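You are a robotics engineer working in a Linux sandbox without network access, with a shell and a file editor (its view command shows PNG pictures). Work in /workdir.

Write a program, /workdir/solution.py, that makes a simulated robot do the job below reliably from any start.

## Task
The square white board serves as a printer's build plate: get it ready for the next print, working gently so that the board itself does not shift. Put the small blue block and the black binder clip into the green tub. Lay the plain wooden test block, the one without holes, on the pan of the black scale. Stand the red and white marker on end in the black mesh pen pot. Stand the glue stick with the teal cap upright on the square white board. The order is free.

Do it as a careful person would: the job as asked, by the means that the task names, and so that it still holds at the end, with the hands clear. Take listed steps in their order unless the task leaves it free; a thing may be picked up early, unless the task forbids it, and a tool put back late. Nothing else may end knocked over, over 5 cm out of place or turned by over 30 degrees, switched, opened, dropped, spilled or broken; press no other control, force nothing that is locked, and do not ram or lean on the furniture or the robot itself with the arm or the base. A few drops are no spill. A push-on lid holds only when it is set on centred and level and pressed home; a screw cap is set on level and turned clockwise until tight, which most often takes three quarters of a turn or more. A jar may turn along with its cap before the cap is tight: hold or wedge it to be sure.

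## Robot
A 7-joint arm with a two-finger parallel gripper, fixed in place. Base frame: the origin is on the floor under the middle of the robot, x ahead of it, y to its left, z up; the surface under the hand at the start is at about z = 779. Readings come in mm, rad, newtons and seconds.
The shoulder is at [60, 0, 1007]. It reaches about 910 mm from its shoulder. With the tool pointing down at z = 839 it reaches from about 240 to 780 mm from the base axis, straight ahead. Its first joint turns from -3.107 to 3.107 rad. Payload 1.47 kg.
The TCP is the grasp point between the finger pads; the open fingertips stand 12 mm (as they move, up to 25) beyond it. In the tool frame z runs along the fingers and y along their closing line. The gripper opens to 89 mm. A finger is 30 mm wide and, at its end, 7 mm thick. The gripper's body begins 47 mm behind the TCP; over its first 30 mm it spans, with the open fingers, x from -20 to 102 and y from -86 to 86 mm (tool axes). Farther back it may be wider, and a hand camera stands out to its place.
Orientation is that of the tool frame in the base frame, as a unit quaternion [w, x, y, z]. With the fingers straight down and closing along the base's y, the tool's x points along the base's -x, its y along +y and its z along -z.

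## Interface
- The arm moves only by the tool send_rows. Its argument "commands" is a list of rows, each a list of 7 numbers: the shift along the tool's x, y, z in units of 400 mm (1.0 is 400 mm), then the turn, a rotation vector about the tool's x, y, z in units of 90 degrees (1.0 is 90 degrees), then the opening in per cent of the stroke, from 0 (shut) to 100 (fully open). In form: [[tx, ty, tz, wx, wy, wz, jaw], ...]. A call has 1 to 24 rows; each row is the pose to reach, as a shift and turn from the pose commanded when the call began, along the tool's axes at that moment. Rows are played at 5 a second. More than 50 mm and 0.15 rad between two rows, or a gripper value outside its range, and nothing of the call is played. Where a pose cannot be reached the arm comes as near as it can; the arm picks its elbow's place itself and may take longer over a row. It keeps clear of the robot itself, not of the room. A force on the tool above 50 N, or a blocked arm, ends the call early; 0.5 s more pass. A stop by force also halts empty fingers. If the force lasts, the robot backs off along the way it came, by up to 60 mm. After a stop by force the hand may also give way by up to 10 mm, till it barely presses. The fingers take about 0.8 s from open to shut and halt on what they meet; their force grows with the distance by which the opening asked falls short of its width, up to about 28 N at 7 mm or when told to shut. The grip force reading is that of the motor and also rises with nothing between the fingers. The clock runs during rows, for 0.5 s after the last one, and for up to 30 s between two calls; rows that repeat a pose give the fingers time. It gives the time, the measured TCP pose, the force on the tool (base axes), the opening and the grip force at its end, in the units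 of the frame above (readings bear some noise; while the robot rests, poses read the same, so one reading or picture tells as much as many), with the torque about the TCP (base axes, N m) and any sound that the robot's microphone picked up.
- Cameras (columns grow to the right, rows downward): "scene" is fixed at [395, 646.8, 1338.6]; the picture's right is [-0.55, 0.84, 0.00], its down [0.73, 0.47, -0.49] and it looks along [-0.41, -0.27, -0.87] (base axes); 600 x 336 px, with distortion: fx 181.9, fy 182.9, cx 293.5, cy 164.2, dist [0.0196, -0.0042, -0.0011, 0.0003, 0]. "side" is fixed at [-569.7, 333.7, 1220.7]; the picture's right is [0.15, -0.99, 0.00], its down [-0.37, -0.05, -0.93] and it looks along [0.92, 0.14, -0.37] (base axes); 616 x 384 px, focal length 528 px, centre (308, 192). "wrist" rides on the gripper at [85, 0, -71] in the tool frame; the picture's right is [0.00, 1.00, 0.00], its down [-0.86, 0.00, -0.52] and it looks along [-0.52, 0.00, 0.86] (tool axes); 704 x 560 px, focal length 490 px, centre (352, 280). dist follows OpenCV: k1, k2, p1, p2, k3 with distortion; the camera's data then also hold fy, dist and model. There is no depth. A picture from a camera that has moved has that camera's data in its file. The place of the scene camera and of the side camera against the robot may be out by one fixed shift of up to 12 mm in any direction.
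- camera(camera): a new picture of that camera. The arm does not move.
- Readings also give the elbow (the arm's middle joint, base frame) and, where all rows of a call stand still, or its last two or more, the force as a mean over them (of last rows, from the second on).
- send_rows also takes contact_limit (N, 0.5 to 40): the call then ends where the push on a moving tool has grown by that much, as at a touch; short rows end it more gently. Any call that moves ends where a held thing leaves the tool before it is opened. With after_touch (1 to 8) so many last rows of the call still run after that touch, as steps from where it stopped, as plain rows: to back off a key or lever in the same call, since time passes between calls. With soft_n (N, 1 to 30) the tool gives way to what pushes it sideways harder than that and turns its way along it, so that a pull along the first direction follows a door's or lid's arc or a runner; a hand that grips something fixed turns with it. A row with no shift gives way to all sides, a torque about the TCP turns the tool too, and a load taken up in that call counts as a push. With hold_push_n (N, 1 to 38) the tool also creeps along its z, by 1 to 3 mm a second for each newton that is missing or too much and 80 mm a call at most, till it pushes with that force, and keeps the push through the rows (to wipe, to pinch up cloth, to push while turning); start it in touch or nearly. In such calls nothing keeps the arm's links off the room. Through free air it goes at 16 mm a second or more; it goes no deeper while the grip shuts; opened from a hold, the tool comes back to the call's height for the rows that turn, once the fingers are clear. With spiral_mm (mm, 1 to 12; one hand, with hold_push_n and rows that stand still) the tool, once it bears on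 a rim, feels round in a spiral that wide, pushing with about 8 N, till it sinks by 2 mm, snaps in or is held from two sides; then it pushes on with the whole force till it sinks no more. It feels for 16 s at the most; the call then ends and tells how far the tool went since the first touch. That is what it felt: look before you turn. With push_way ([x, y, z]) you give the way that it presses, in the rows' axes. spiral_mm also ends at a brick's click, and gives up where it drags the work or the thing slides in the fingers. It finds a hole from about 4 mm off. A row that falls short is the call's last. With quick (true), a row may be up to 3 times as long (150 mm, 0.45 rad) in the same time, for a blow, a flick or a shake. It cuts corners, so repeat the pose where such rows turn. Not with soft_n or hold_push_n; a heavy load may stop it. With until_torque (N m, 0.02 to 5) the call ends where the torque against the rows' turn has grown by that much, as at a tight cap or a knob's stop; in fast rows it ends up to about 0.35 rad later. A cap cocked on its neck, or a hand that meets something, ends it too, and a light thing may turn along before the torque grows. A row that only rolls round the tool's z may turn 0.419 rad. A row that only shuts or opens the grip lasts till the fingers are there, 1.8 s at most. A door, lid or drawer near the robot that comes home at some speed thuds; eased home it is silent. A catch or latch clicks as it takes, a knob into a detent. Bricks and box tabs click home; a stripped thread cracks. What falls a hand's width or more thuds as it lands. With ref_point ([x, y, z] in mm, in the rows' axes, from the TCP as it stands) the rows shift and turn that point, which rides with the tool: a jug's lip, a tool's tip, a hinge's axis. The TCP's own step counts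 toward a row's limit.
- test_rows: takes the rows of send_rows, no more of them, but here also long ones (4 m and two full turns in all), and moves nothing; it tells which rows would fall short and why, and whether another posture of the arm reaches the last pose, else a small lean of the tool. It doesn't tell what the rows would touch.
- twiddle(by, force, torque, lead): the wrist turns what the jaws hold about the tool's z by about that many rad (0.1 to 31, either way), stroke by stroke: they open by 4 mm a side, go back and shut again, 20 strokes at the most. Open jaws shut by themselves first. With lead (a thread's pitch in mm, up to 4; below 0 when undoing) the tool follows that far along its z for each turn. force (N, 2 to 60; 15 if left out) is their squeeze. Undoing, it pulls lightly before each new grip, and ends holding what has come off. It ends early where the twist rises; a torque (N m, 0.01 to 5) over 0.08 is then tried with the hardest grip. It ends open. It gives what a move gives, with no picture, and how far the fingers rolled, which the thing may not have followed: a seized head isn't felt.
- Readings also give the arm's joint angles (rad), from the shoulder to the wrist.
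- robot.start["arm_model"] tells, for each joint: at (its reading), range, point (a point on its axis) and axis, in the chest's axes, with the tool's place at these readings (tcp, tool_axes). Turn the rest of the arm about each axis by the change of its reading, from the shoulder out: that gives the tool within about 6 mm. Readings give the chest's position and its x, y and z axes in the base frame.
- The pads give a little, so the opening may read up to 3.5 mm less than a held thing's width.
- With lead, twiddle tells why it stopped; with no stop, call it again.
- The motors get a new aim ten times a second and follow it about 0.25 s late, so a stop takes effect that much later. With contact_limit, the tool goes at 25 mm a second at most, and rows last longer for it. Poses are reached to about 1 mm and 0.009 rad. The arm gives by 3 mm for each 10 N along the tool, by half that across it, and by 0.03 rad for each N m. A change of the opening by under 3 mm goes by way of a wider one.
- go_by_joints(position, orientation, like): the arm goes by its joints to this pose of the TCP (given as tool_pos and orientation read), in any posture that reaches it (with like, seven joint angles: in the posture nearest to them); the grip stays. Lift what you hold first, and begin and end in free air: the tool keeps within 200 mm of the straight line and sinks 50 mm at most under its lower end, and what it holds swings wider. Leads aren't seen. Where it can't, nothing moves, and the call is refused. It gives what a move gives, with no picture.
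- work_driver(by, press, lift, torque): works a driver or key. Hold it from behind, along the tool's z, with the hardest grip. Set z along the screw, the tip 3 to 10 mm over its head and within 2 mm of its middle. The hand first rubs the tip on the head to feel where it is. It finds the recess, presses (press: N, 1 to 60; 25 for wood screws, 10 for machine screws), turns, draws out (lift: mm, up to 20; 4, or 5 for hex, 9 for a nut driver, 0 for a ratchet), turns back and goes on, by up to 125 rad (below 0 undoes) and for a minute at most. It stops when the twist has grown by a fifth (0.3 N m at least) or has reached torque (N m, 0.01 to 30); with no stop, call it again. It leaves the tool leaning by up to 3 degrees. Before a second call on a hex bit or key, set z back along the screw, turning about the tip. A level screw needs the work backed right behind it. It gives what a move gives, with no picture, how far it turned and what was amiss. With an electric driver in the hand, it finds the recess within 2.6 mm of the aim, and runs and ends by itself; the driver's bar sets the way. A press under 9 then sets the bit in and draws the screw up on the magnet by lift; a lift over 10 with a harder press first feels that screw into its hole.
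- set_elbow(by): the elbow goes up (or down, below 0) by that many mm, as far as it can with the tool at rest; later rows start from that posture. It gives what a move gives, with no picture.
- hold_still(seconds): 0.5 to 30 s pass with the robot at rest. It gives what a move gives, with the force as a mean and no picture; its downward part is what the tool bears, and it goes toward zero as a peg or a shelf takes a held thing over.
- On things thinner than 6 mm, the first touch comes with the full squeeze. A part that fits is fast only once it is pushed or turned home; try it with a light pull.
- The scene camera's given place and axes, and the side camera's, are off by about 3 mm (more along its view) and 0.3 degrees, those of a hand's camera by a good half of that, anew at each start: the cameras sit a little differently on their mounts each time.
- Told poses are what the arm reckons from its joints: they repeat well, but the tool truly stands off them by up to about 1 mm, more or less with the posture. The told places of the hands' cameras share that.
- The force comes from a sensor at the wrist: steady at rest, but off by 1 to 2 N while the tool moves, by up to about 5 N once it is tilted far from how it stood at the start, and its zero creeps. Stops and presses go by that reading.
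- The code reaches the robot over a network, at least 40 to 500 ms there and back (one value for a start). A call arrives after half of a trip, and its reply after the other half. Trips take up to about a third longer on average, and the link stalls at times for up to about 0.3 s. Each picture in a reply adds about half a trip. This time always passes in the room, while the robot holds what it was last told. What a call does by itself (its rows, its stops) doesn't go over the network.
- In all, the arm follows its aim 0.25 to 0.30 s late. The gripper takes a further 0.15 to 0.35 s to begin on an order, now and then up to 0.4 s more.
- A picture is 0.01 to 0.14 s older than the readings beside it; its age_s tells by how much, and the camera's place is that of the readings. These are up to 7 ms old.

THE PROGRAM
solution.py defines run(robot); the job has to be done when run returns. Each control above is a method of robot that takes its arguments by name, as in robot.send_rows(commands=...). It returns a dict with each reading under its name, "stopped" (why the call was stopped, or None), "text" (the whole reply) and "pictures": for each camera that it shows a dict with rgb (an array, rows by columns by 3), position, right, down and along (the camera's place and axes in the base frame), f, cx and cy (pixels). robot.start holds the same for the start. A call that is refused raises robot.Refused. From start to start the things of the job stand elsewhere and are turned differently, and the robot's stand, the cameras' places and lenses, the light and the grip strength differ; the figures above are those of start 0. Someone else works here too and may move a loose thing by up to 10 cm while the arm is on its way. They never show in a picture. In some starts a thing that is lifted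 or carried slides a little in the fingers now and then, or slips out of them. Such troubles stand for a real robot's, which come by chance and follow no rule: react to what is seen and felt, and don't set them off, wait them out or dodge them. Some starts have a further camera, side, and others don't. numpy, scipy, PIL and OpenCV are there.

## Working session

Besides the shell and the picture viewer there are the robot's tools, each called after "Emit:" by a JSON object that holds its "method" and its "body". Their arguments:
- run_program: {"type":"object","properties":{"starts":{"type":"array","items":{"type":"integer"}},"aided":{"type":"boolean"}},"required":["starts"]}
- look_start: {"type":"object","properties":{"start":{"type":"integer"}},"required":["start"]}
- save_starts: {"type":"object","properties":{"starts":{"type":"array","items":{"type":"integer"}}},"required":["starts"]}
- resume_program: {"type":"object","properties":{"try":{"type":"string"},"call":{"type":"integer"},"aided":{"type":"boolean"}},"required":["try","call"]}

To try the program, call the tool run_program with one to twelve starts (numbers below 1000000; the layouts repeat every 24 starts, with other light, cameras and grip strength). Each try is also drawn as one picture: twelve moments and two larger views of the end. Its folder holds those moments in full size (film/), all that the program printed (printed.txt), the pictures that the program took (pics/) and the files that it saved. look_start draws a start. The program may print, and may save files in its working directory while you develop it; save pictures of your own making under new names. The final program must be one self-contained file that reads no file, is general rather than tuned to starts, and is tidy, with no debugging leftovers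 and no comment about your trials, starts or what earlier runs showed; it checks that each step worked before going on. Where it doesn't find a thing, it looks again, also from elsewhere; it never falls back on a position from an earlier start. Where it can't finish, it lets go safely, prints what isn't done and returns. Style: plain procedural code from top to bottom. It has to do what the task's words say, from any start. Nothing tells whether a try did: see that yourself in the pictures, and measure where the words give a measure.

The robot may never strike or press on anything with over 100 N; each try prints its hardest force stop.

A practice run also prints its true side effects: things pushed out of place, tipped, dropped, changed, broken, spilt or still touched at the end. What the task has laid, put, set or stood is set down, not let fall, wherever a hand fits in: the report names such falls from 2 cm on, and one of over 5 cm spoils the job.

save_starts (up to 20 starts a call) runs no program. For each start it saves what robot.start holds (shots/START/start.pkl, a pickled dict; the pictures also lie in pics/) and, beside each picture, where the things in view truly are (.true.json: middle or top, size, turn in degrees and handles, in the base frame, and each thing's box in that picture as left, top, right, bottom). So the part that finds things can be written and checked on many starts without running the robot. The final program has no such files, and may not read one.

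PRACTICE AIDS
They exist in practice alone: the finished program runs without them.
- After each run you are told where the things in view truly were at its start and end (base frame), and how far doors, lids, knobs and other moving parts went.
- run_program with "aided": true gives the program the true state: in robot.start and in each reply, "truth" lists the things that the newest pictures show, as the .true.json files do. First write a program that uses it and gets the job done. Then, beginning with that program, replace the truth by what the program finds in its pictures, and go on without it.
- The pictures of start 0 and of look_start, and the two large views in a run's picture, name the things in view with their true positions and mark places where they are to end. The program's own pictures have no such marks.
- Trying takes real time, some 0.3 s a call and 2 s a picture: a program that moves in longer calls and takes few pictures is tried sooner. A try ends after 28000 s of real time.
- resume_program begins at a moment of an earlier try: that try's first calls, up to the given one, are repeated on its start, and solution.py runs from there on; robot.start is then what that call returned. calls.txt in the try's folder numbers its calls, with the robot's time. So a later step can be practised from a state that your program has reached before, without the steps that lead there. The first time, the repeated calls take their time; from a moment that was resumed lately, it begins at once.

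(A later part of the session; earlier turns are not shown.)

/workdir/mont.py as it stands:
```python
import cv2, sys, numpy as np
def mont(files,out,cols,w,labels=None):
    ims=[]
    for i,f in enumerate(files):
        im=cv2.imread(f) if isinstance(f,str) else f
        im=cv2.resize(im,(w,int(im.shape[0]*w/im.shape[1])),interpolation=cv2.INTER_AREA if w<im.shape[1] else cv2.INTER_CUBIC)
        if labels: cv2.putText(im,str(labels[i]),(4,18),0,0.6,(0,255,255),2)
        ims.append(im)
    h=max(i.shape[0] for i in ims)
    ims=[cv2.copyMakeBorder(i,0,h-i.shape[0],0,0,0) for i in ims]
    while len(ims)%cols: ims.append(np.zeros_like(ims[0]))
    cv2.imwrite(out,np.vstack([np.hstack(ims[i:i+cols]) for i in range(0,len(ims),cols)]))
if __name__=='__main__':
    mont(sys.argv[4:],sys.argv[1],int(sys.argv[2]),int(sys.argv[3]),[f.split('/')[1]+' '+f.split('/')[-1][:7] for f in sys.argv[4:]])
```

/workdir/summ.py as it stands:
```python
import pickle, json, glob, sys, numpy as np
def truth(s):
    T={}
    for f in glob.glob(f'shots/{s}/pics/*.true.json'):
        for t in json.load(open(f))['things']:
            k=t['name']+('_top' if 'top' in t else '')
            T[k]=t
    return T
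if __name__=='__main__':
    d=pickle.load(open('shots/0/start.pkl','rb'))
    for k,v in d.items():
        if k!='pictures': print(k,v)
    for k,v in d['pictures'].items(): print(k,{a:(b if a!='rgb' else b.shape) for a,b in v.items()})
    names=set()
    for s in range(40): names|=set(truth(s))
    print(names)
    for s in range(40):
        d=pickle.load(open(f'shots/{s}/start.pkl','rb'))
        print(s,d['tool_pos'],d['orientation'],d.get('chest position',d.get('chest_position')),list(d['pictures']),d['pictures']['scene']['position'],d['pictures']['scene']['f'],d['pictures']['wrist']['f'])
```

View /workdir/v/a.jpg

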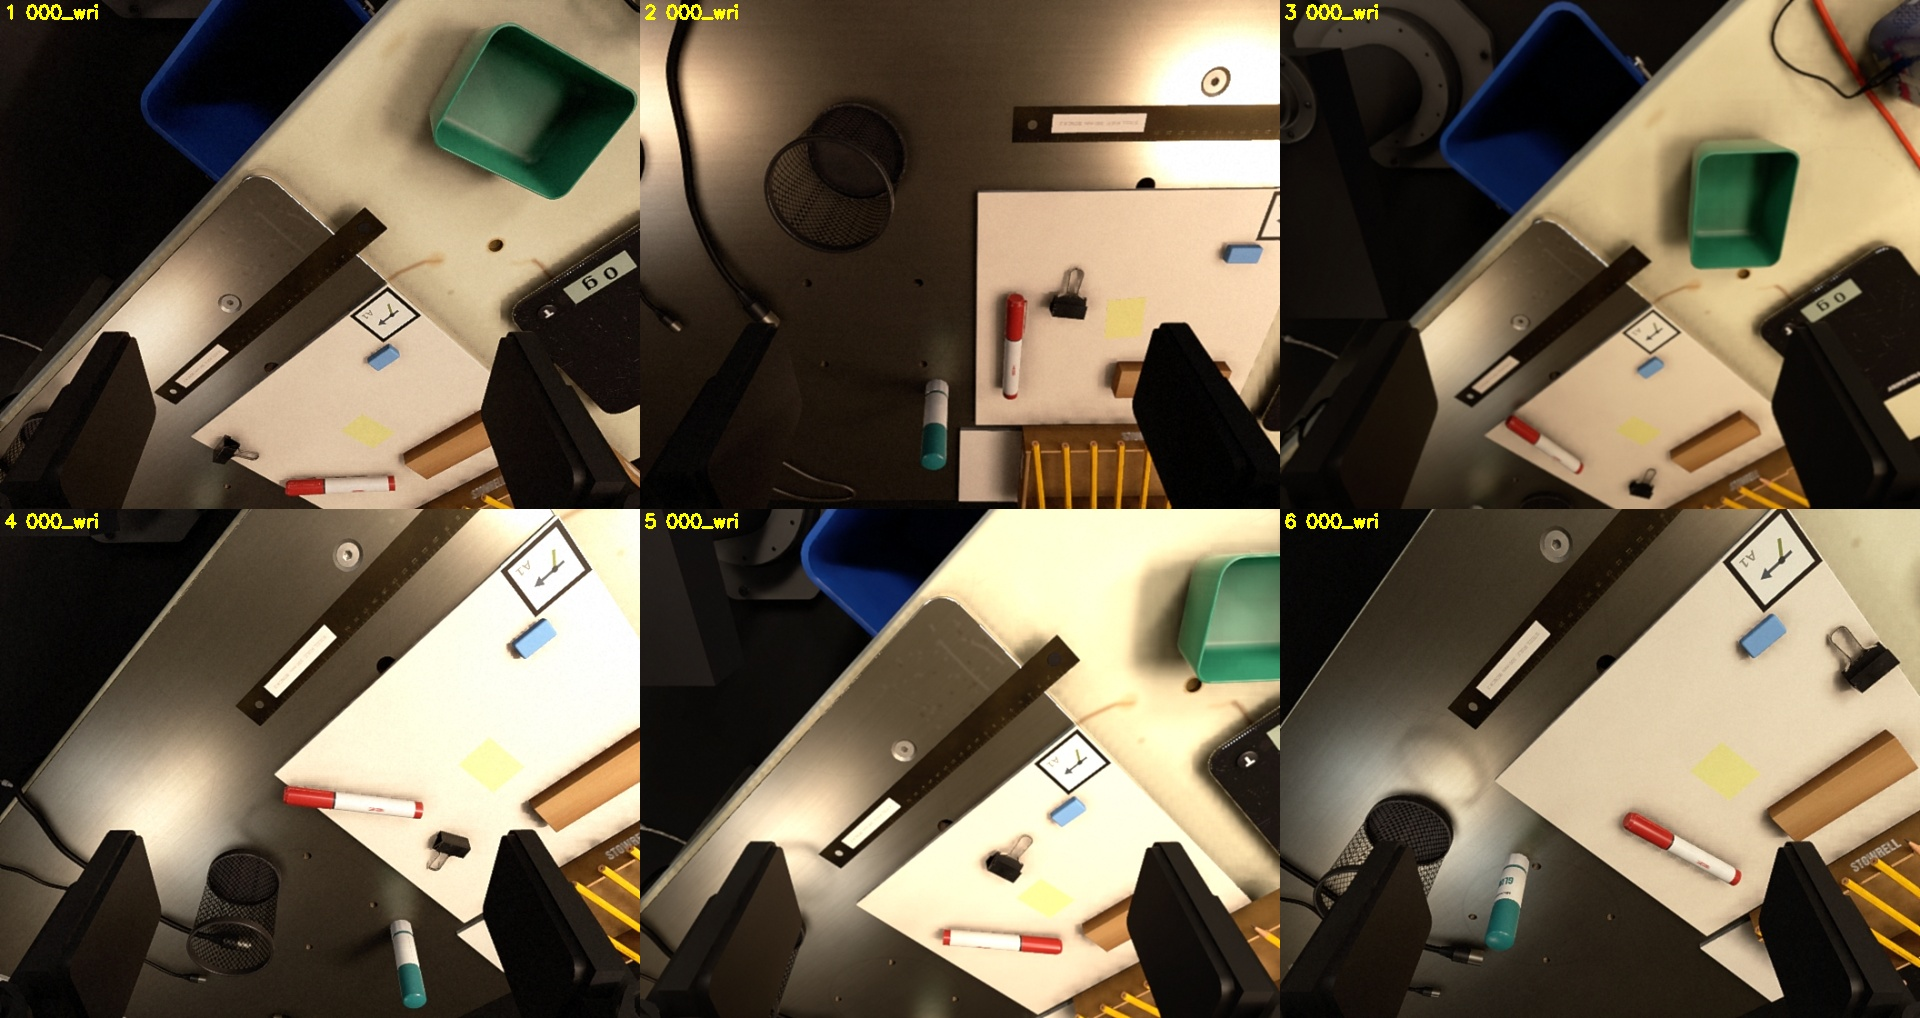

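View /workdir/v/b.jpg

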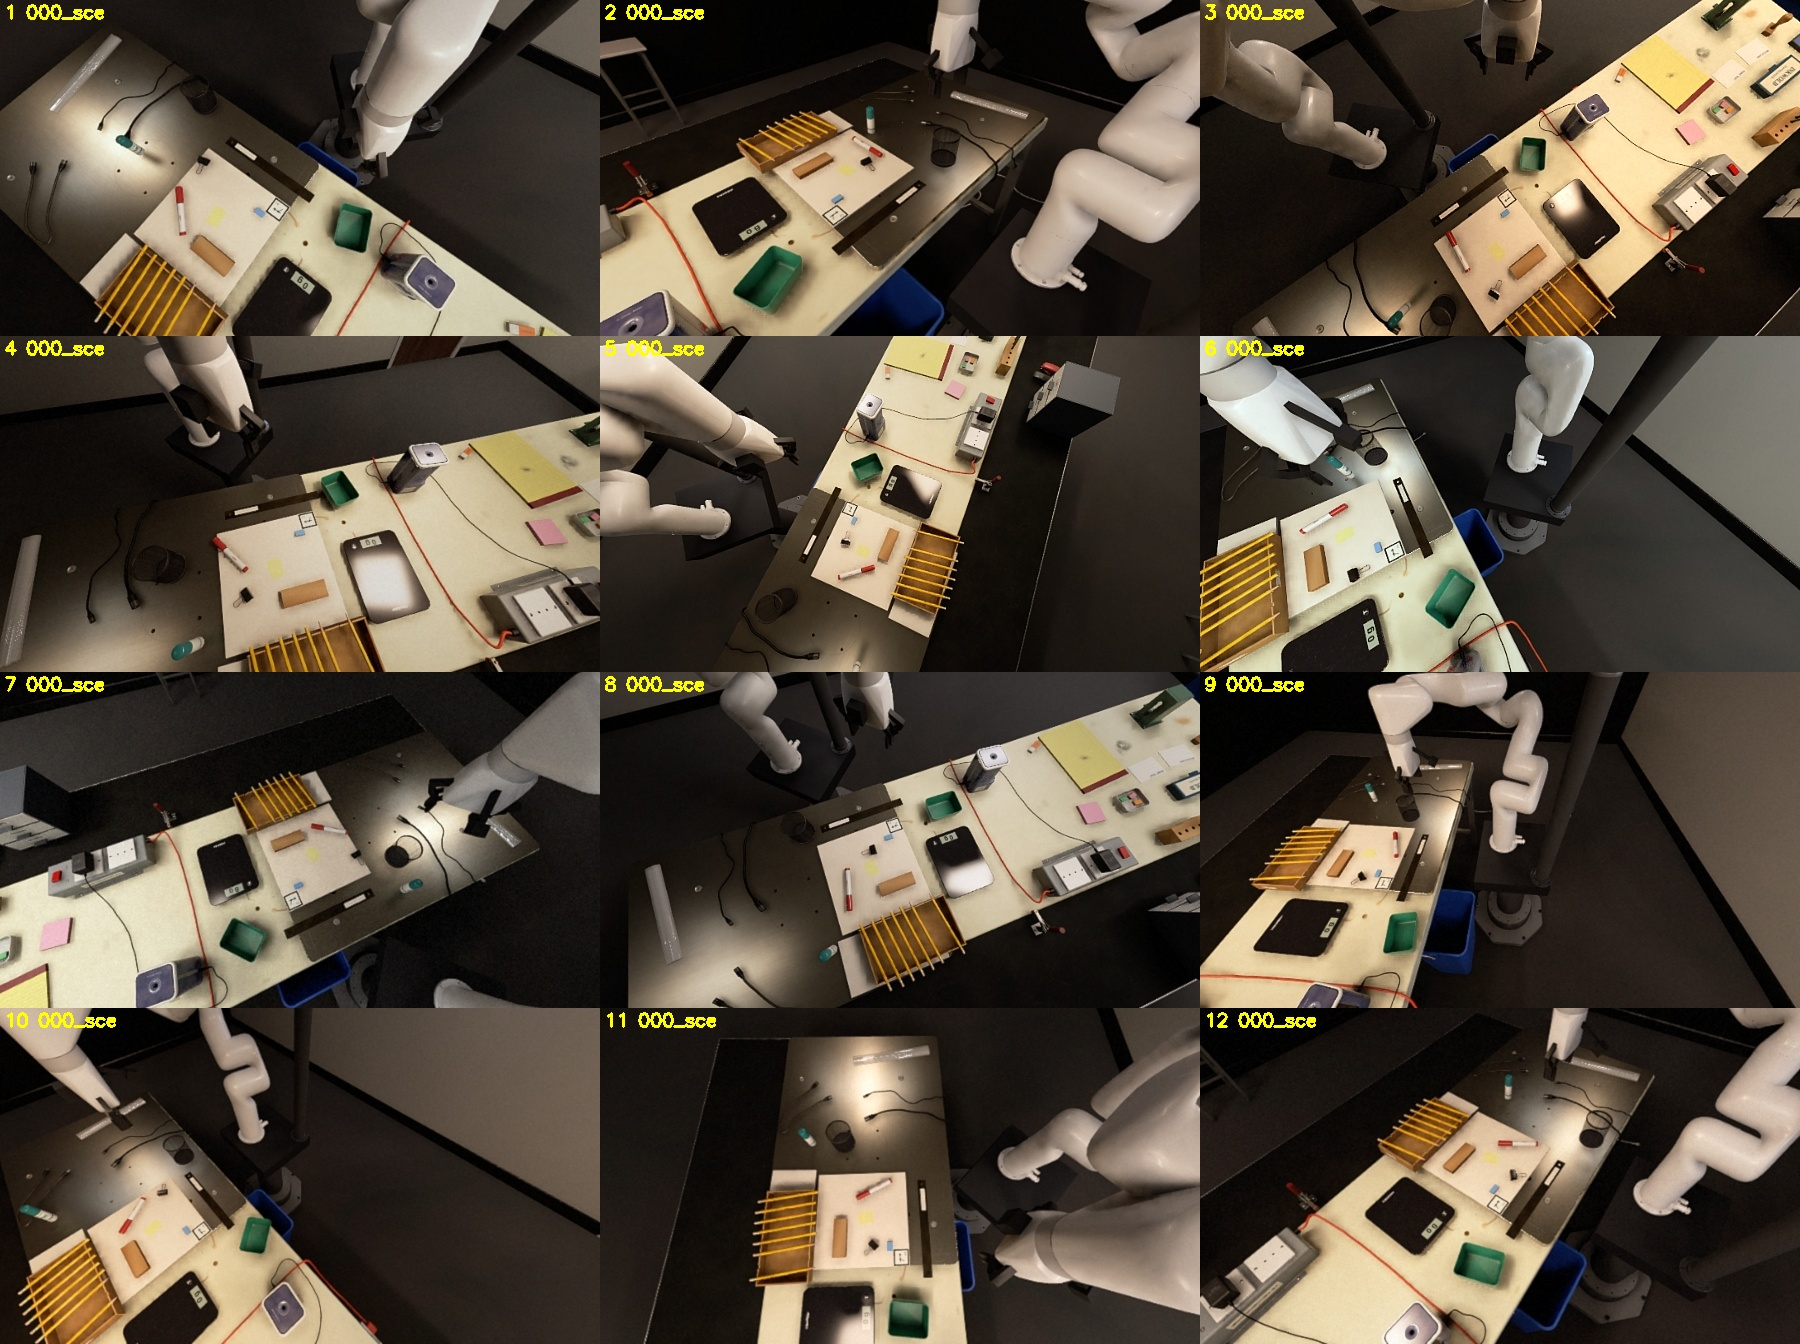

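```bash
cd /workdir; python3 mont.py v/a.jpg 3 616 shots/{1,2,3,4,5,6,7,9,10}/pics/000_side.png; python3 mont.py v/b.jpg 3 600 shots/{13,14,15,16,17,18,19,20,21,22,23,36}/pics/000_scene.png; python3 - <<'E'
from summ import *
seen={}
for s in range(40):
    T=truth(s); b=T['square work board']; a=np.radians(b['yaw'])
    for k,t in T.items():
        if k in seen: continue
        c=np.array(t.get('centre',t.get('top')));d=c[:2]-b['centre'][:2]
        seen[k]=1
        print(k,s,np.round([d@[np.cos(a),np.sin(a)], d@[-np.sin(a),np.cos(a)]]),t)
E
```

```text
small block eraser 0 [-92. -90.] {'name': 'small block eraser', 'centre': [198.0, 537.0, 789.0], 'size': [30.0, 17.0, 9.0], 'yaw': -45.0, 'tilt': 0, 'foot_top_z': [785.0, 794.0], 'box': [295, 185, 305, 192]}
small parts tub 0 [-306. -133.] {'name': 'small parts tub', 'centre': [15.0, 655.0, 787.0], 'size': [115.0, 85.0, 55.0], 'yaw': -110.0, 'tilt': 0, 'foot_top_z': [760.0, 815.0], 'box': [338, 144, 380, 183]}
binder clip 0 [ 98. -82.] {'name': 'binder clip', 'centre': [341.0, 411.0, 793.0], 'size': [32.0, 53.0, 17.0], 'yaw': -52.0, 'tilt': 0, 'foot_top_z': [785.0, 802.0], 'box': [235, 195, 247, 212]}
wooden stop block 0 [-60.  69.] {'name': 'wooden stop block', 'centre': [332.0, 629.0, 793.0], 'size': [118.0, 42.0, 16.0], 'yaw': -45.0, 'tilt': 0, 'foot_top_z': [785.0, 801.0], 'box': [280, 230, 325, 256]}
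kitchen scale pan_top 0 [-290.   91.] {'name': 'kitchen scale pan', 'top': [182.0, 805.0, 778.0], 'size': [146.0, 140.0], 'yaw': -45.0}
marker pen 0 [57. 47.] {'name': 'marker pen', 'centre': [401.0, 532.0, 794.0], 'size': [135.0, 20.0, 18.0], 'yaw': 36.0, 'tilt': 0, 'foot_top_z': [785.0, 803.0], 'box': [254, 218, 264, 273]}
pen pot_top 0 [ 223. -107.] {'name': 'pen pot', 'top': [413.0, 306.0, 783.0], 'size': [55.0, 55.0], 'yaw': 168.0}
glue stick 0 [245. 163.] {'name': 'glue stick', 'centre': [617.0, 485.0, 827.0], 'size': [25.0, 24.0, 97.0], 'yaw': 158.0, 'tilt': 0, 'foot_top_z': [779.0, 876.0], 'box': [157, 309, 194, 335]}
square work board 0 [0. 0.] {'name': 'square work board', 'centre': [327.0, 538.0, 782.0], 'size': [305.0, 305.0, 6.0], 'yaw': -44.0, 'tilt': 0, 'foot_top_z': [779.0, 785.0], 'box': [223, 169, 342, 299]}
steel ruler 0 [ -34. -208.] {'name': 'steel ruler', 'centre': [158.0, 412.0, 780.0], 'size': [314.0, 29.0, 1.0], 'yaw': -44.0, 'tilt': 0, 'foot_top_z': [779.0, 780.0], 'box': [231, 151, 320, 174]}
sticky note 0 [  0. -12.] {'name': 'sticky note', 'centre': [319.0, 529.0, 785.0], 'size': [38.0, 51.0, 0.0], 'yaw': -39.0, 'tilt': 0, 'foot_top_z': [785.0, 785.0], 'box': [268, 209, 285, 229]}
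kitchen scale tare button 0 [-236.  -14.] {'name': 'kitchen scale tare button', 'centre': [148.0, 692.0, 779.0], 'handles': [[148.0, 692.0, 781.0]], 'moves': 'slides', 'axis': [0.0, 0.0, -1.0], 'now': -0.0, 'shut_open': [0.0, 2.0], 'box': [347, 200, 352, 205]}
pen pot 0 [ 223. -107.] {'name': 'pen pot', 'centre': [413.0, 306.0, 828.0], 'size': [80.0, 80.0, 98.0], 'yaw': 168.0, 'tilt': 0, 'foot_top_z': [779.0, 877.0], 'box': [169, 180, 215, 218]}
kitchen scale 0 [-290.   73.] {'name': 'kitchen scale', 'centre': [169.0, 792.0, 769.0], 'size': [170.0, 220.0, 18.0], 'yaw': -45.0, 'tilt': 0, 'foot_top_z': [760.0, 778.0], 'box': [339, 189, 421, 275]}
small barrel plug 1 [-440. -190.] {'name': 'small barrel plug', 'centre': [161.0, 566.0, 781.0], 'size': [10.0, 9.0, 37.0], 'yaw': 39.0, 'tilt': 90, 'foot_top_z': [776.0, 786.0], 'box': [381, 253, 391, 262]}
electric pencil sharpener 1 [-495. -181.] {'name': 'electric pencil sharpener', 'centre': [128.0, 611.0, 840.0], 'size': [90.0, 78.0, 160.0], 'yaw': -51.0, 'tilt': 0, 'foot_top_z': [760.0, 920.0], 'box': [380, 253, 458, 311]}
shavings bin 1 [-508. -194.] {'name': 'shavings bin', 'centre': [110.0, 610.0, 859.0], 'size': [62.0, 72.0, 95.0], 'yaw': -51.0, 'tilt': 0, 'foot_top_z': [812.0, 907.0], 'handles': [[86.0, 591.0, 816.0]]}
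thick black cable 2 [ 376. -235.] {'name': 'thick black cable', 'centre': [384.0, -231.0, 753.0], 'corners': [[562.0, -235.0, 788.0], [285.0, -203.0, 758.0], [287.0, -211.0, 715.0], [562.0, -235.0, 788.0]], 'top_z': 788.0, 'box': [335, 123, 398, 182]}
thick cable connector 2 [372. -35.] {'name': 'thick cable connector', 'centre': [584.0, -224.0, 788.0], 'size': [50.0, 18.0, 18.0], 'yaw': 27.0, 'tilt': 0, 'foot_top_z': [779.0, 797.0], 'box': [322, 120, 335, 126]}
thin lead connector 7 [469. -18.] {'name': 'thin lead connector', 'centre': [652.0, 199.0, 784.0], 'size': [30.0, 11.0, 11.0], 'yaw': 75.0, 'tilt': 0, 'foot_top_z': [779.0, 790.0], 'box': [417, 133, 425, 138]}
thin black lead 7 [ 498. -248.] {'name': 'thin black lead', 'centre': [513.0, 14.0, 727.0], 'corners': [[648.0, 184.0, 784.0], [499.0, 99.0, 781.0], [429.0, -20.0, 754.0], [573.0, -132.0, 576.0]], 'top_z': 784.0, 'box': [428, 140, 477, 213]}
unsharpened pencil 12 [ 74. 234.] {'name': 'unsharpened pencil', 'centre': [797.0, 129.0, 820.0], 'size': [190.0, 8.0, 7.0], 'yaw': -171.0, 'tilt': 0, 'foot_top_z': [816.0, 823.0], 'box': [223, 91, 270, 109]}
plastic film roll 16 [ 648. -122.] {'name': 'plastic film roll', 'centre': [551.0, -501.0, 790.0], 'corners': [[710.0, -497.0, 790.0], [699.0, -459.0, 795.0], [397.0, -508.0, 796.0], [399.0, -548.0, 790.0]], 'top_z': 800.0, 'box': [322, 85, 394, 110]}
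```

View /workdir/v/a.jpg

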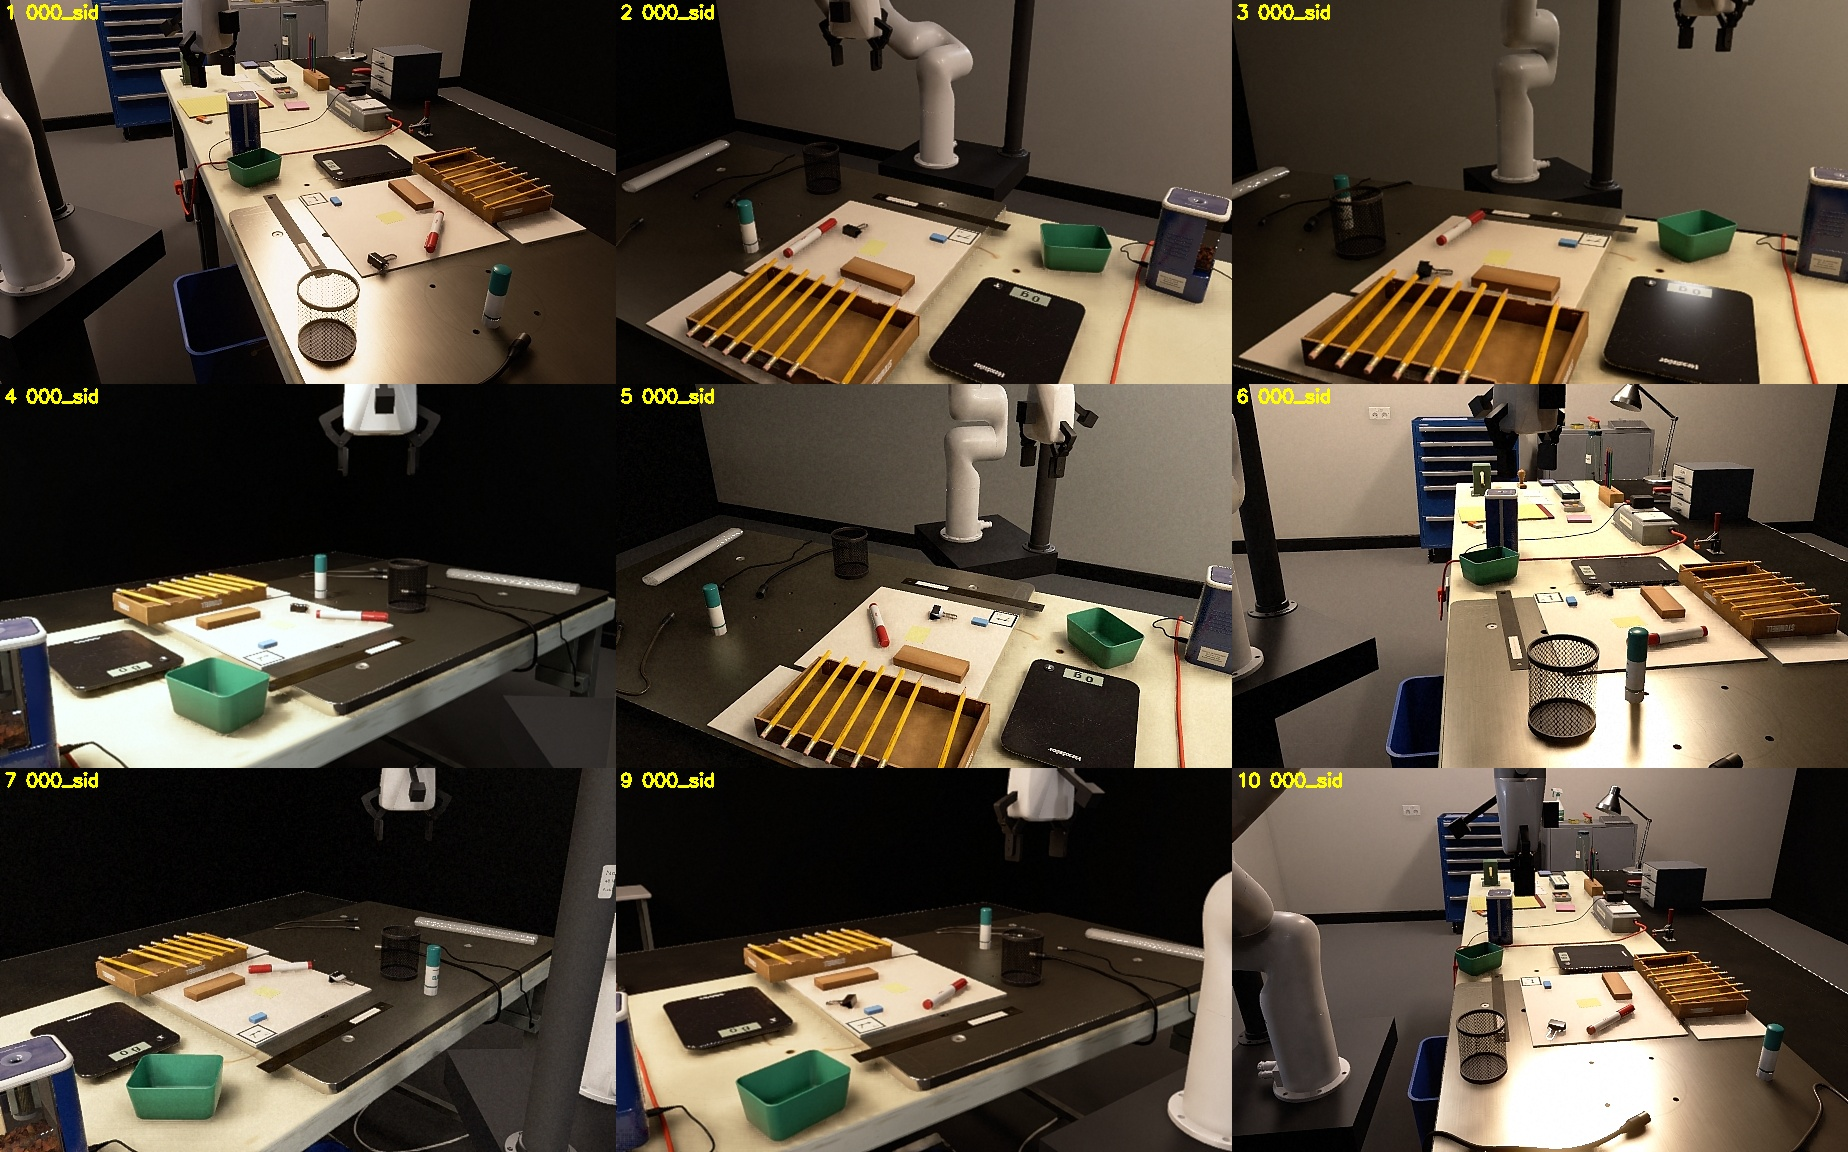

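View /workdir/v/b.jpg

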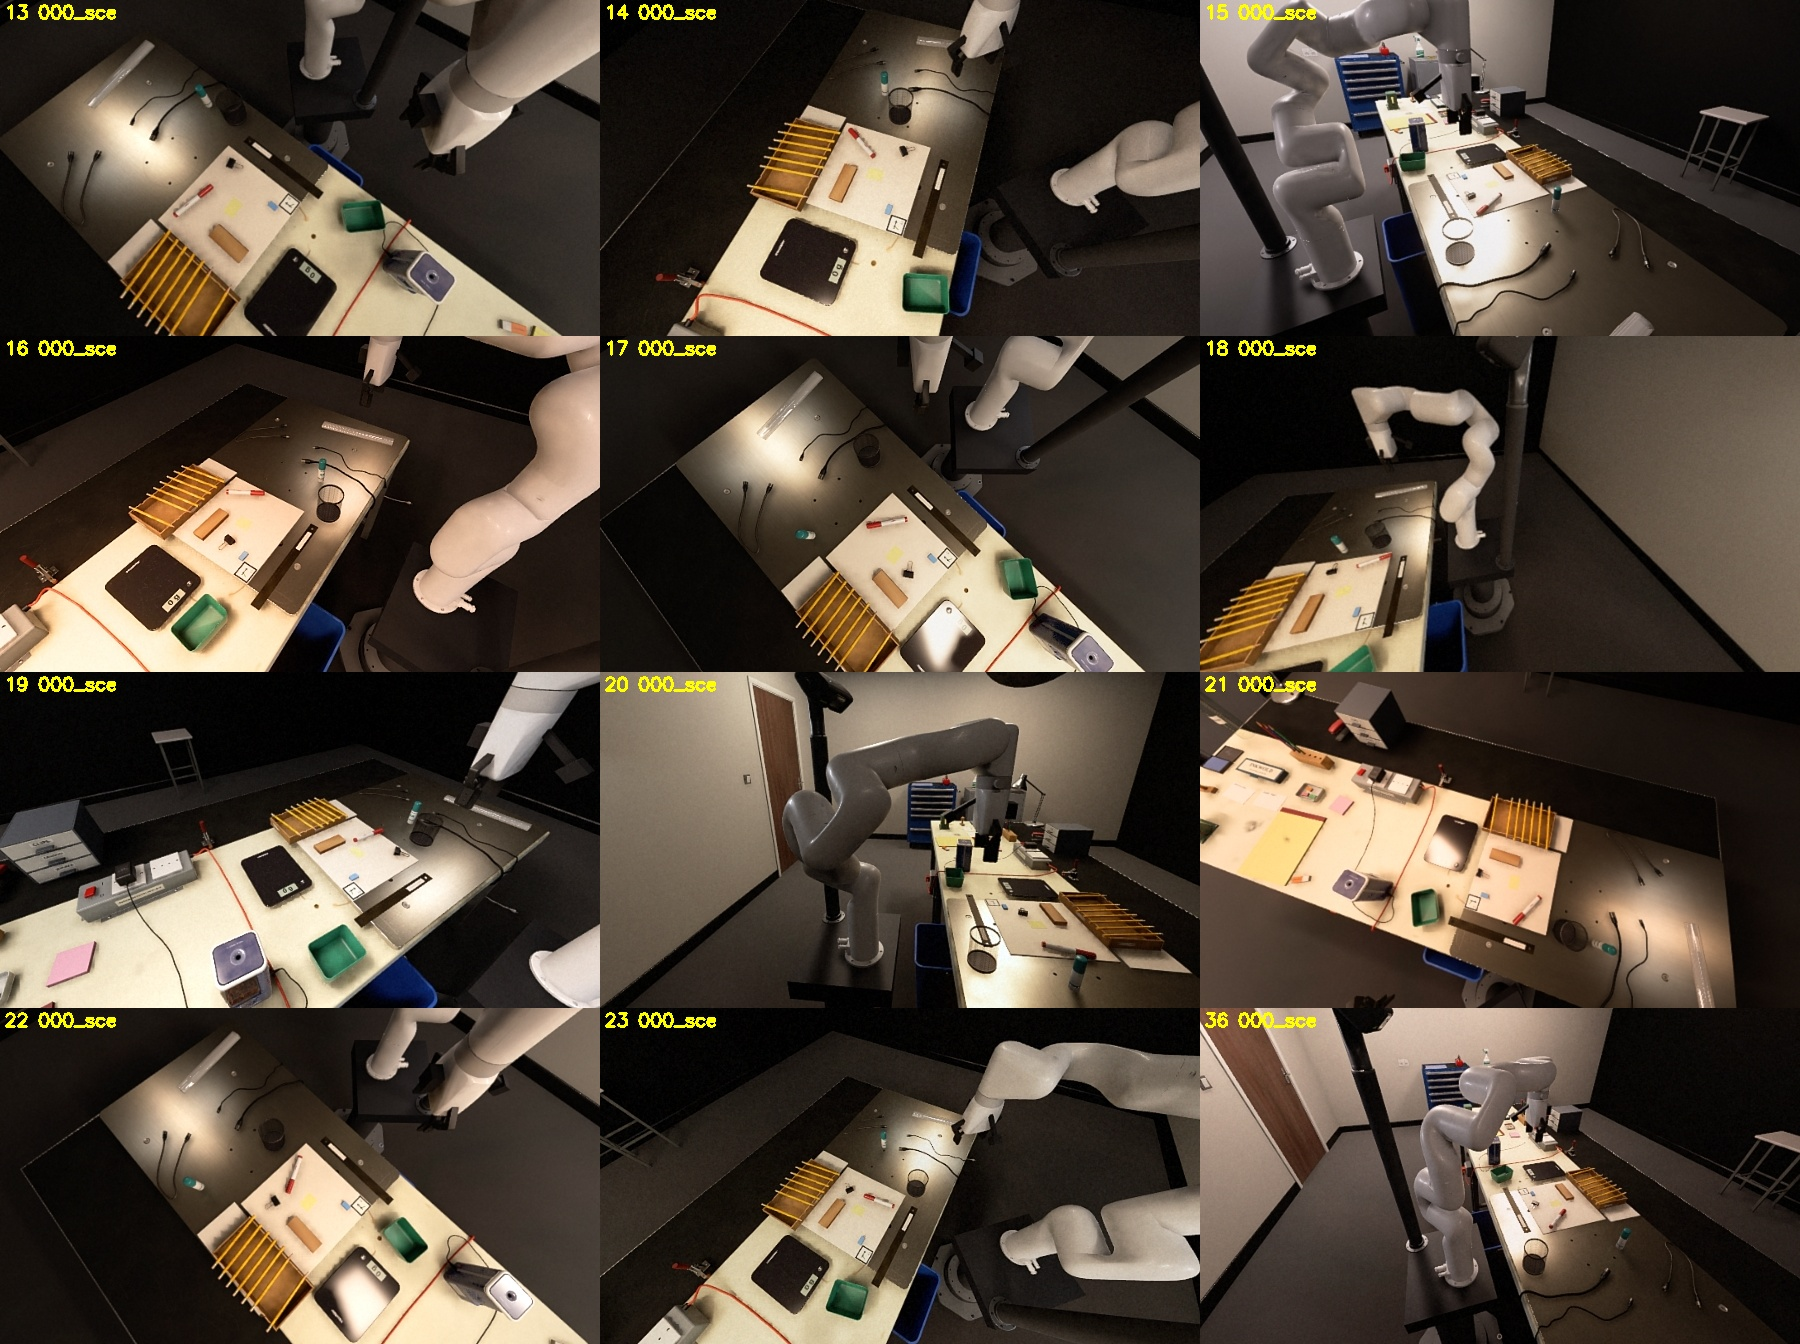

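```bash
cd /workdir; cat > solution.py <<'E'
import numpy as np, time, pickle
from scipy.spatial.transform import Rotation as Rot
SH=np.array([60.,0,1007])
S={}
def rot(heading,tilt):
    return Rot.from_euler('ZY',[heading,-tilt]).as_matrix()@np.diag([1.,-1,-1])
def note(r):
    S['r']=r; S['p']=np.array(r['tool_pos']); q=r['orientation']; S['R']=Rot.from_quat([*q[1:],q[0]]).as_matrix(); return r
def quat(R):
    q=Rot.from_matrix(R).as_quat(); return [q[3],*q[:3]]
def line(robot,p,R,jaw,step=45,**kw):
    d=S['R'].T@(p-S['p']); w=Rot.from_matrix(S['R'].T@R).as_rotvec()
    n=int(max(np.linalg.norm(d)/step,np.linalg.norm(w)/.14))+1
    rows=[[*(d*i/n/400),*(w*i/n/(np.pi/2)),jaw] for i in range(1,n+1)]
    t=time.time(); r=note(robot.send_rows(commands=[[float(v) for v in x] for x in rows],**kw))
    print('line',np.round(p,1),'err',np.round(S['p']-p,1),np.round(Rot.from_matrix(S['R']@R.T).as_rotvec(),4),r['clock'],r['stopped'],r['contact_force'],r['opening'],r['joint angles'],list(r.get('pictures',{})),round(time.time()-t,1))
    return r
def run(robot):
    note(robot.start)
    T={t['name']:t for t in robot.start['truth']} if isinstance(robot.start['truth'],list) else None
    print(type(robot.start['truth']), str(robot.start['truth'])[:300])
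    print([a for a in dir(robot) if not a.startswith('_')])
    for az in (85,45,5):
        a=np.radians(az)
        p=np.array([60+520*np.cos(a),520*np.sin(a),1200]); R=rot(a,np.radians(31))
        t=time.time()
        r=note(robot.go_by_joints(position=p.tolist(),orientation=[float(v) for v in quat(R)],like=[a,0,0,1.4,0,1,0]))
        print(r['text'],time.time()-t, S['p']-p)
        t=time.time(); r=robot.camera(camera='wrist'); print(list(r),time.time()-t)
    print(r['text'])
    r=robot.test_rows(commands=[[.2,0,0,0,0,0,100],[.5,0,.5,0,0,0,100],[1,0,.5,0,0,0,100]]); print({k:v for k,v in r.items() if k!='truth'})
    r=robot.test_rows(commands=[[.1,0,0,0,0,0,100]]); print({k:v for k,v in r.items() if k!='truth'})
    a=np.radians(65); R=rot(a,0)
    r=line(robot,np.array([280,470,900.]),R,100); print(r['text'])
    for jaw in (100,50,20,0):
        line(robot,np.array([280,470,825.]),R,jaw)
        robot.camera(camera='wrist')
        r=line(robot,np.array([280,470,790.]),R,jaw,step=2,contact_limit=3); print(r['text'])
        r=note(robot.hold_still(seconds=.5)); print(r['tool_pos'],r['contact_force'])
        line(robot,np.array([280,470,825.]),R,jaw)
E
```

```text
(no output)
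```

Emit:
{"method": "run_program", "body": {"starts": [0], "aided": true}}

```text
start 0: the program ran to its end; ended at 42 s after 29 calls; force stops 0; side effects: none; picture: runs/003_start0/film.png
truly, at the start (base frame, mm): small block eraser middle [198.0, 537.0, 789.0], turned -45.0 degrees; small parts tub middle [15.0, 655.0, 787.0], turned -110.0 degrees; binder clip middle [341.0, 411.0, 793.0], turned -52.0 degrees; wooden stop block middle [332.0, 629.0, 793.0], turned -45.0 degrees; kitchen scale pan top [182.0, 805.0, 778.0], turned -45.0 degrees; marker pen middle [401.0, 532.0, 794.0], turned 36.0 degrees; pen pot top [413.0, 306.0, 783.0], turned 168.0 degrees; glue stick middle [617.0, 485.0, 827.0], turned 158.0 degrees; square work board middle [327.0, 538.0, 782.0], turned -44.0 degrees; steel ruler middle [158.0, 412.0, 780.0], turned -44.0 degrees; sticky note middle [319.0, 529.0, 785.0], turned -39.0 degrees; kitchen scale tare button middle [148.0, 692.0, 779.0], slid to -0.0 (shut 0.0, open 2.0); pen pot middle [413.0, 306.0, 828.0], turned 168.0 degrees; kitchen scale middle [169.0, 792.0, 769.0], turned -45.0 degrees
truly, at the end (base frame, mm): small block eraser middle [198.0, 537.0, 789.0], turned -45.0 degrees; small parts tub middle [15.0, 655.0, 787.0], turned -110.0 degrees; binder clip middle [341.0, 411.0, 793.0], turned -52.0 degrees; wooden stop block middle [332.0, 629.0, 793.0], turned -45.0 degrees; kitchen scale pan top [182.0, 805.0, 778.0], turned -45.0 degrees; marker pen middle [401.0, 532.0, 794.0], turned 36.0 degrees; pen pot top [413.0, 306.0, 783.0], turned 168.0 degrees; glue stick middle [617.0, 485.0, 827.0], turned 158.0 degrees; square work board middle [327.0, 538.0, 782.0],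 turned -44.0 degrees; sticky note middle [319.0, 529.0, 785.0], turned -39.0 degrees; steel ruler middle [158.0, 412.0, 780.0], turned -44.0 degrees; pen pot middle [413.0, 306.0, 828.0], turned 168.0 degrees; kitchen scale tare button middle [148.0, 692.0, 779.0], slid to -0.0 (shut 0.0, open 2.0); unsharpened pencil middle [496.0, 702.0, 820.0], turned -126.0 degrees; unsharpened pencil middle [474.0, 724.0, 820.0], turned -126.0 degrees; unsharpened pencil middle [449.0, 742.0, 820.0], turned -126.0 degrees
truly, parts that move: kitchen scale tare button slides from 0 (shut) to 2 (open) mm: -0 at the start, -0 to -0 on the way, -0 at the end; bin handle turns from 0 (shut) to 150 (open) degrees: -0 at the start, -0 to -0 on the way, -0 at the end
 -0.267, 0.798, 0.18] [] 0.7
line [280. 470. 825.] err [-0.2  0.2 -0.2] [ 0.0022 -0.0034 -0.0073] 30.0 None [0.2, 0.3, -0.1] 17.9 [0.653, 0.396, 0.511, 2.021, -0.272, 0.787, 0.197] [] 0.7
line [280. 470. 790.] err [-0.4 -0.1 20.4] [ 0.0011 -0.0017  0.0016] 33.1 stopped in row 10: the force on the tool changed by as much as was asked; the commanded pose now lies on the row's line, as far along as the tool got [0.3, -0.3, 0.6] 17.9 [0.661, 0.426, 0.499, 2.028, -0.293, 0.756, 0.202] [] 1.6
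clock: 33.1
tool_pos: [279.6, 469.9, 810.4]
orientation: [0.0, 0.843, 0.538, 0.001]
contact_force: [0.3, -0.3, 0.6]
moment: [0.01, 0.07, 0.0]
opening: 17.9
finger_force: 0.1
joint angles: [0.661, 0.426, 0.499, 2.028, -0.293, 0.756, 0.202]
elbow: [172.9, 119.9, 1255.2]
joints allow a turn about the tool's z of: [3.142, -3.665]
chest position: [-0.0, 0.1, 1007.0]
chest axes: [[1.0, 0.0, 0.0], [0.0, 1.0, 0.0], [0.0, 0.0, 1.0]]
stopped in row 10: the force on the tool changed by as much as was asked; the commanded pose now lies on the row's line, as far along as the tool got
[279.6, 470.0, 810.4] [0.4, 0.0, 0.1]
line [280. 470. 825.] err [ 0.4  0.1 -0.5] [ 0.0011 -0.0017  0.0016] 35.3 None [0.1, -0.2, -0.2] 17.9 [0.651, 0.396, 0.511, 2.021, -0.274, 0.787, 0.187] [] 0.9
line [280. 470. 825.] err [0.3 0.4 0.4] [-0.0032  0.0051  0.0016] 36.8 None [0.1, -0.2, -0.3] 0.0 [0.649, 0.401, 0.515, 2.011, -0.267, 0.801, 0.182] [] 0.8
line [280. 470. 790.] err [-0.5 -0.3 19.3] [-0.0032  0.0051  0.0016] 40.0 stopped in row 10: the force on the tool changed by as much as was asked; the commanded pose now lies on the row's line, as far along as the tool got [0.1, -0.5, 0.4] 0.0 [0.66, 0.429, 0.501, 2.023, -0.29, 0.763, 0.197] [] 1.8
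clock: 40.0
tool_pos: [279.5, 469.7, 809.3]
orientation: [0.0, 0.843, 0.538, -0.003]
contact_force: [0.1, -0.5, 0.4]
moment: [0.05, 0.02, -0.01]
opening: 0.0
finger_force: 22.4
joint angles: [0.66, 0.429, 0.501, 2.023, -0.29, 0.763, 0.197]
elbow: [174.1, 120.1, 1253.8]
joints allow a turn about the tool's z of: [3.142, -3.665]
chest position: [-0.0, 0.1, 1007.0]
chest axes: [[1.0, 0.0, 0.0], [0.0, 1.0, 0.0], [0.0, 0.0, 1.0]]
stopped in row 10: the force on the tool changed by as much as was asked; the commanded pose now lies on the row's line, as far along as the tool got
[279.6, 469.9, 809.3] [0.0, -0.2, 0.1]
line [280. 470. 825.] err [ 0.5 -0.5 -0.3] [ 0.0011 -0.0017 -0.0073] 42.2 None [0.0, -0.2, 0.0] 0.0 [0.651, 0.394, 0.51, 2.023, -0.271, 0.785, 0.194] [] 0.9
```

```bash
cd /workdir; ls runs/003_start0 runs/003_start0/pics; grep -v -E '^(chest|moment|elbow|orientation|finger_force|opening|contact_force|clock)' runs/003_start0/printed.txt | cut -c1-700 | head -60; head -8 runs/003_start0/calls.txt | cut -c1-200
```

```text
runs/003_start0:
calls.txt
film
film.png
pics
printed.txt
solution.py

runs/003_start0/pics:
000_scene.json
000_scene.png
000_side.json
000_side.png
000_wrist.json
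000_wrist.png
002_wrist.json
002_wrist.png
004_wrist.json
004_wrist.png
007_wrist.json
007_wrist.png
013_wrist.json
013_wrist.png
019_wrist.json
019_wrist.png
025_wrist.json
025_wrist.png
031_wrist.json
031_wrist.png
<class 'list'> [{'name': 'small block eraser', 'centre': [198.0, 537.0, 789.0], 'size': [30.0, 17.0, 9.0], 'yaw': -45.0, 'tilt': 0, 'foot_top_z': [785.0, 794.0]}, {'name': 'small parts tub', 'centre': [15.0, 655.0, 787.0], 'size': [115.0, 85.0, 55.0], 'yaw': -110.0, 'tilt': 0, 'foot_top_z': [760.0, 815.0]}, {'name
['Refused', 'start']
tool_pos: [105.7, 518.0, 1199.6]
joint angles: [1.41, -0.237, 0.061, 1.838, 0.023, 0.997, -0.014]
['stopped', 'text', 'taken', 'truth', 'pictures'] 0.7723829746246338
tool_pos: [428.2, 367.6, 1200.1]
joint angles: [0.756, -0.232, 0.023, 1.829, 0.016, 1.005, -0.014]
['stopped', 'text', 'taken', 'truth', 'pictures'] 0.6354360580444336
tool_pos: [577.3, 45.9, 1200.3]
joint angles: [0.096, -0.236, -0.007, 1.831, -0.003, 1.005, 0.002]
['stopped', 'text', 'taken', 'truth', 'pictures'] 0.6202065944671631
taken
{'stopped': None, 'text': 'would fall short: row 2, 3 (row 2: the arm is stretched; short by 36.0 mm and 0.0 rad; no clear posture reaches the last pose from here)', 'would fall short': 'row 2, 3 (row 2: the arm is stretched; short by 36.0 mm and 0.0 rad; no clear posture reaches the last pose from here)', 'pictures': {}}
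{'stopped': None, 'text': 'every row is in reach', 'every row is in reach': '', 'pictures': {}}
line [280. 470. 900.] err [-0.2  0.7 -1.4] [-0.0006 -0.0028 -0.0028] 12.4 None [-0.5, -0.3, -0.3] 88.9 [0.614, 0.272, 0.56, 1.95, -0.176, 0.967, 0.129] [] 1.6
tool_pos: [279.8, 470.7, 898.6]
joint angles: [0.614, 0.272, 0.56, 1.95, -0.176, 0.967, 0.129]
joints allow a turn about the tool's z of: [2.967, -3.665]
line [280. 470. 825.] err [ 1.4 -1.2  0.9] [0.0006 0.0028 0.0044] 14.4 None [0.2, 0.0, 0.1] 88.9 [0.641, 0.394, 0.518, 2.021, -0.265, 0.791, 0.175] [] 1.1
line [280. 470. 790.] err [ 1.1 -0.2  7.2] [ 0.0006  0.0028 -0.0056] 18.8 stopped in row 16: the force on the tool changed by as much as was asked; the commanded pose now lies on the row's line, as far along as the tool got [0.3, -0.2, 0.6] 88.9 [0.667, 0.454, 0.487, 2.03, -0.309, 0.73, 0.215] [] 2.0
tool_pos: [281.1, 469.8, 797.2]
joint angles: [0.667, 0.454, 0.487, 2.03, -0.309, 0.73, 0.215]
joints allow a turn about the tool's z of: [3.665, -3.665]
stopped in row 16: the force on the tool changed by as much as was asked; the commanded pose now lies on the row's line, as far along as the tool got
[281.0, 469.9, 797.3] [0.2, -0.3, 0.5]
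line [280. 470. 825.] err [-0.5  0.2  0.4] [-0.0023 -0.0038  0.0016] 21.1 None [0.3, 0.3, -0.3] 88.9 [0.651, 0.396, 0.515, 2.019, -0.274, 0.792, 0.19] [] 0.8
line [280. 470. 825.] err [-0.2  0.4  0.2] [ 0.0072 -0.0001  0.0016] 22.9 None [0.2, 0.0, -0.1] 44.1 [0.646, 0.394, 0.517, 2.025, -0.267, 0.784, 0.182] [] 0.7
line [280. 470. 790.] err [-0.5  0.1 18.6] [ 0.0011 -0.0017  0.0044] 26.1 stopped in row 10: the force on the tool changed by as much as was asked; the commanded pose now lies on the row's line, as far along as the tool got [0.3, -0.1, 0.5] 44.1 [0.66, 0.428, 0.499, 2.028, -0.295, 0.752, 0.202] [] 1.6
tool_pos: [279.5, 470.1, 808.6]
joint angles: [0.66, 0.428, 0.499, 2.028, -0.295, 0.752, 0.202]
joints allow a turn about the tool's z of: [3.142, -3.665]
stopped in row 10: the force on the tool changed by as much as was asked; the commanded pose now lies on the row's line, as far along as the tool got
[279.5, 470.1, 808.6] [0.1, 0.1, 0.3]
line [280. 470. 825.] err [ 0.5 -0.5  0.1] [-0.0032  0.0051  0.0016] 28.4 None [0.2, 0.1, -0.3] 44.1 [0.648, 0.4, 0.515, 2.016, -0.267, 0.798, 0.18] [] 0.7
line [280. 470. 825.] err [-0.2  0.2 -0.2] [ 0.0022 -0.0034 -0.0073] 30.0 None [0.2, 0.3, -0.1] 17.9 [0.653, 0.396, 0.511, 2.021, -0.272, 0.787, 0.197] [] 0.7
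line [280. 470. 790.] err [-0.4 -0.1 20.4] [ 0.0011 -0.0017  0.0016] 33.1 stopped in row 10: the force on the tool changed by as much as was asked; the commanded pose now lies on the row's line, as far along as the tool got [0.3, -0.3, 0.6] 17.9 [0.661, 0.426, 0.499, 2.028, -0.293, 0.756, 0.202] [] 1.6
tool_pos: [279.6, 469.9, 810.4]
joint angles: [0.661, 0.426, 0.499, 2.028, -0.293, 0.756, 0.202]
joints allow a turn about the tool's z of: [3.142, -3.665]
stopped in row 10: the force on the tool changed by as much as was asked; the commanded pose now lies on the row's line, as far along as the tool got
[279.6, 470.0, 810.4] [0.4, 0.0, 0.1]
line [280. 470. 825.] err [ 0.4  0.1 -0.5] [ 0.0011 -0.0017  0.0016] 35.3 None [0.1, -0.2, -0.2] 17.9 [0.651, 0.396, 0.511, 2.021, -0.274, 0.787, 0.187] [] 0.9
line [280. 470. 825.] err [0.3 0.4 0.4] [-0.0032  0.0051  0.0016] 36.8 None [0.1, -0.2, -0.3] 0.0 [0.649, 0.401, 0.515, 2.011, -0.267, 0.801, 0.182] [] 0.8
line [280. 470. 790.] err [-0.5 -0.3 19.3] [-0.0032  0.0051  0.0016] 40.0 stopped in row 10: the force on the tool changed by as much as was asked; the commanded pose now lies on the row's line, as far along as the tool got [0.1, -0.5, 0.4] 0.0 [0.66, 0.429, 0.501, 2.023, -0.29, 0.763, 0.197] [] 1.8
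tool_pos: [279.5, 469.7, 809.3]
joint angles: [0.66, 0.429, 0.501, 2.023, -0.29, 0.763, 0.197]
joints allow a turn about the tool's z of: [3.142, -3.665]
stopped in row 10: the force on the tool changed by as much as was asked; the commanded pose now lies on the row's line, as far along as the tool got
[279.6, 469.9, 809.3] [0.0, -0.2, 0.1]
line [280. 470. 825.] err [ 0.5 -0.5 -0.3] [ 0.0011 -0.0017 -0.0073] 42.2 None [0.0, -0.2, 0.0] 0.0 [0.651, 0.394, 0.51, 2.023, -0.271, 0.785, 0.194] [] 0.9
1 2.8 s go_by_joints
2 3.1 s camera
3 5.0 s go_by_joints
4 5.2 s camera
5 7.9 s go_by_joints
6 8.1 s camera
7 8.5 s test_rows
8 8.7 s test_rows
```

```bash
cd /workdir; python3 mont.py v/a.jpg 3 600 runs/003_start0/pics/0{02,04,07,13,19,31}_wrist.png; cat runs/003_start0/pics/002_wrist.json
```

```text
{"position": [108.3, 553.5, 1304.5], "right": [0.9962, -0.0872, -0.0004], "down": [-0.0872, -0.9962, -0.0], "along": [-0.0003, 0.0001, -1.0], "f": 489.5, "cx": 352.0, "cy": 280.0, "age_s": 0.043}
```

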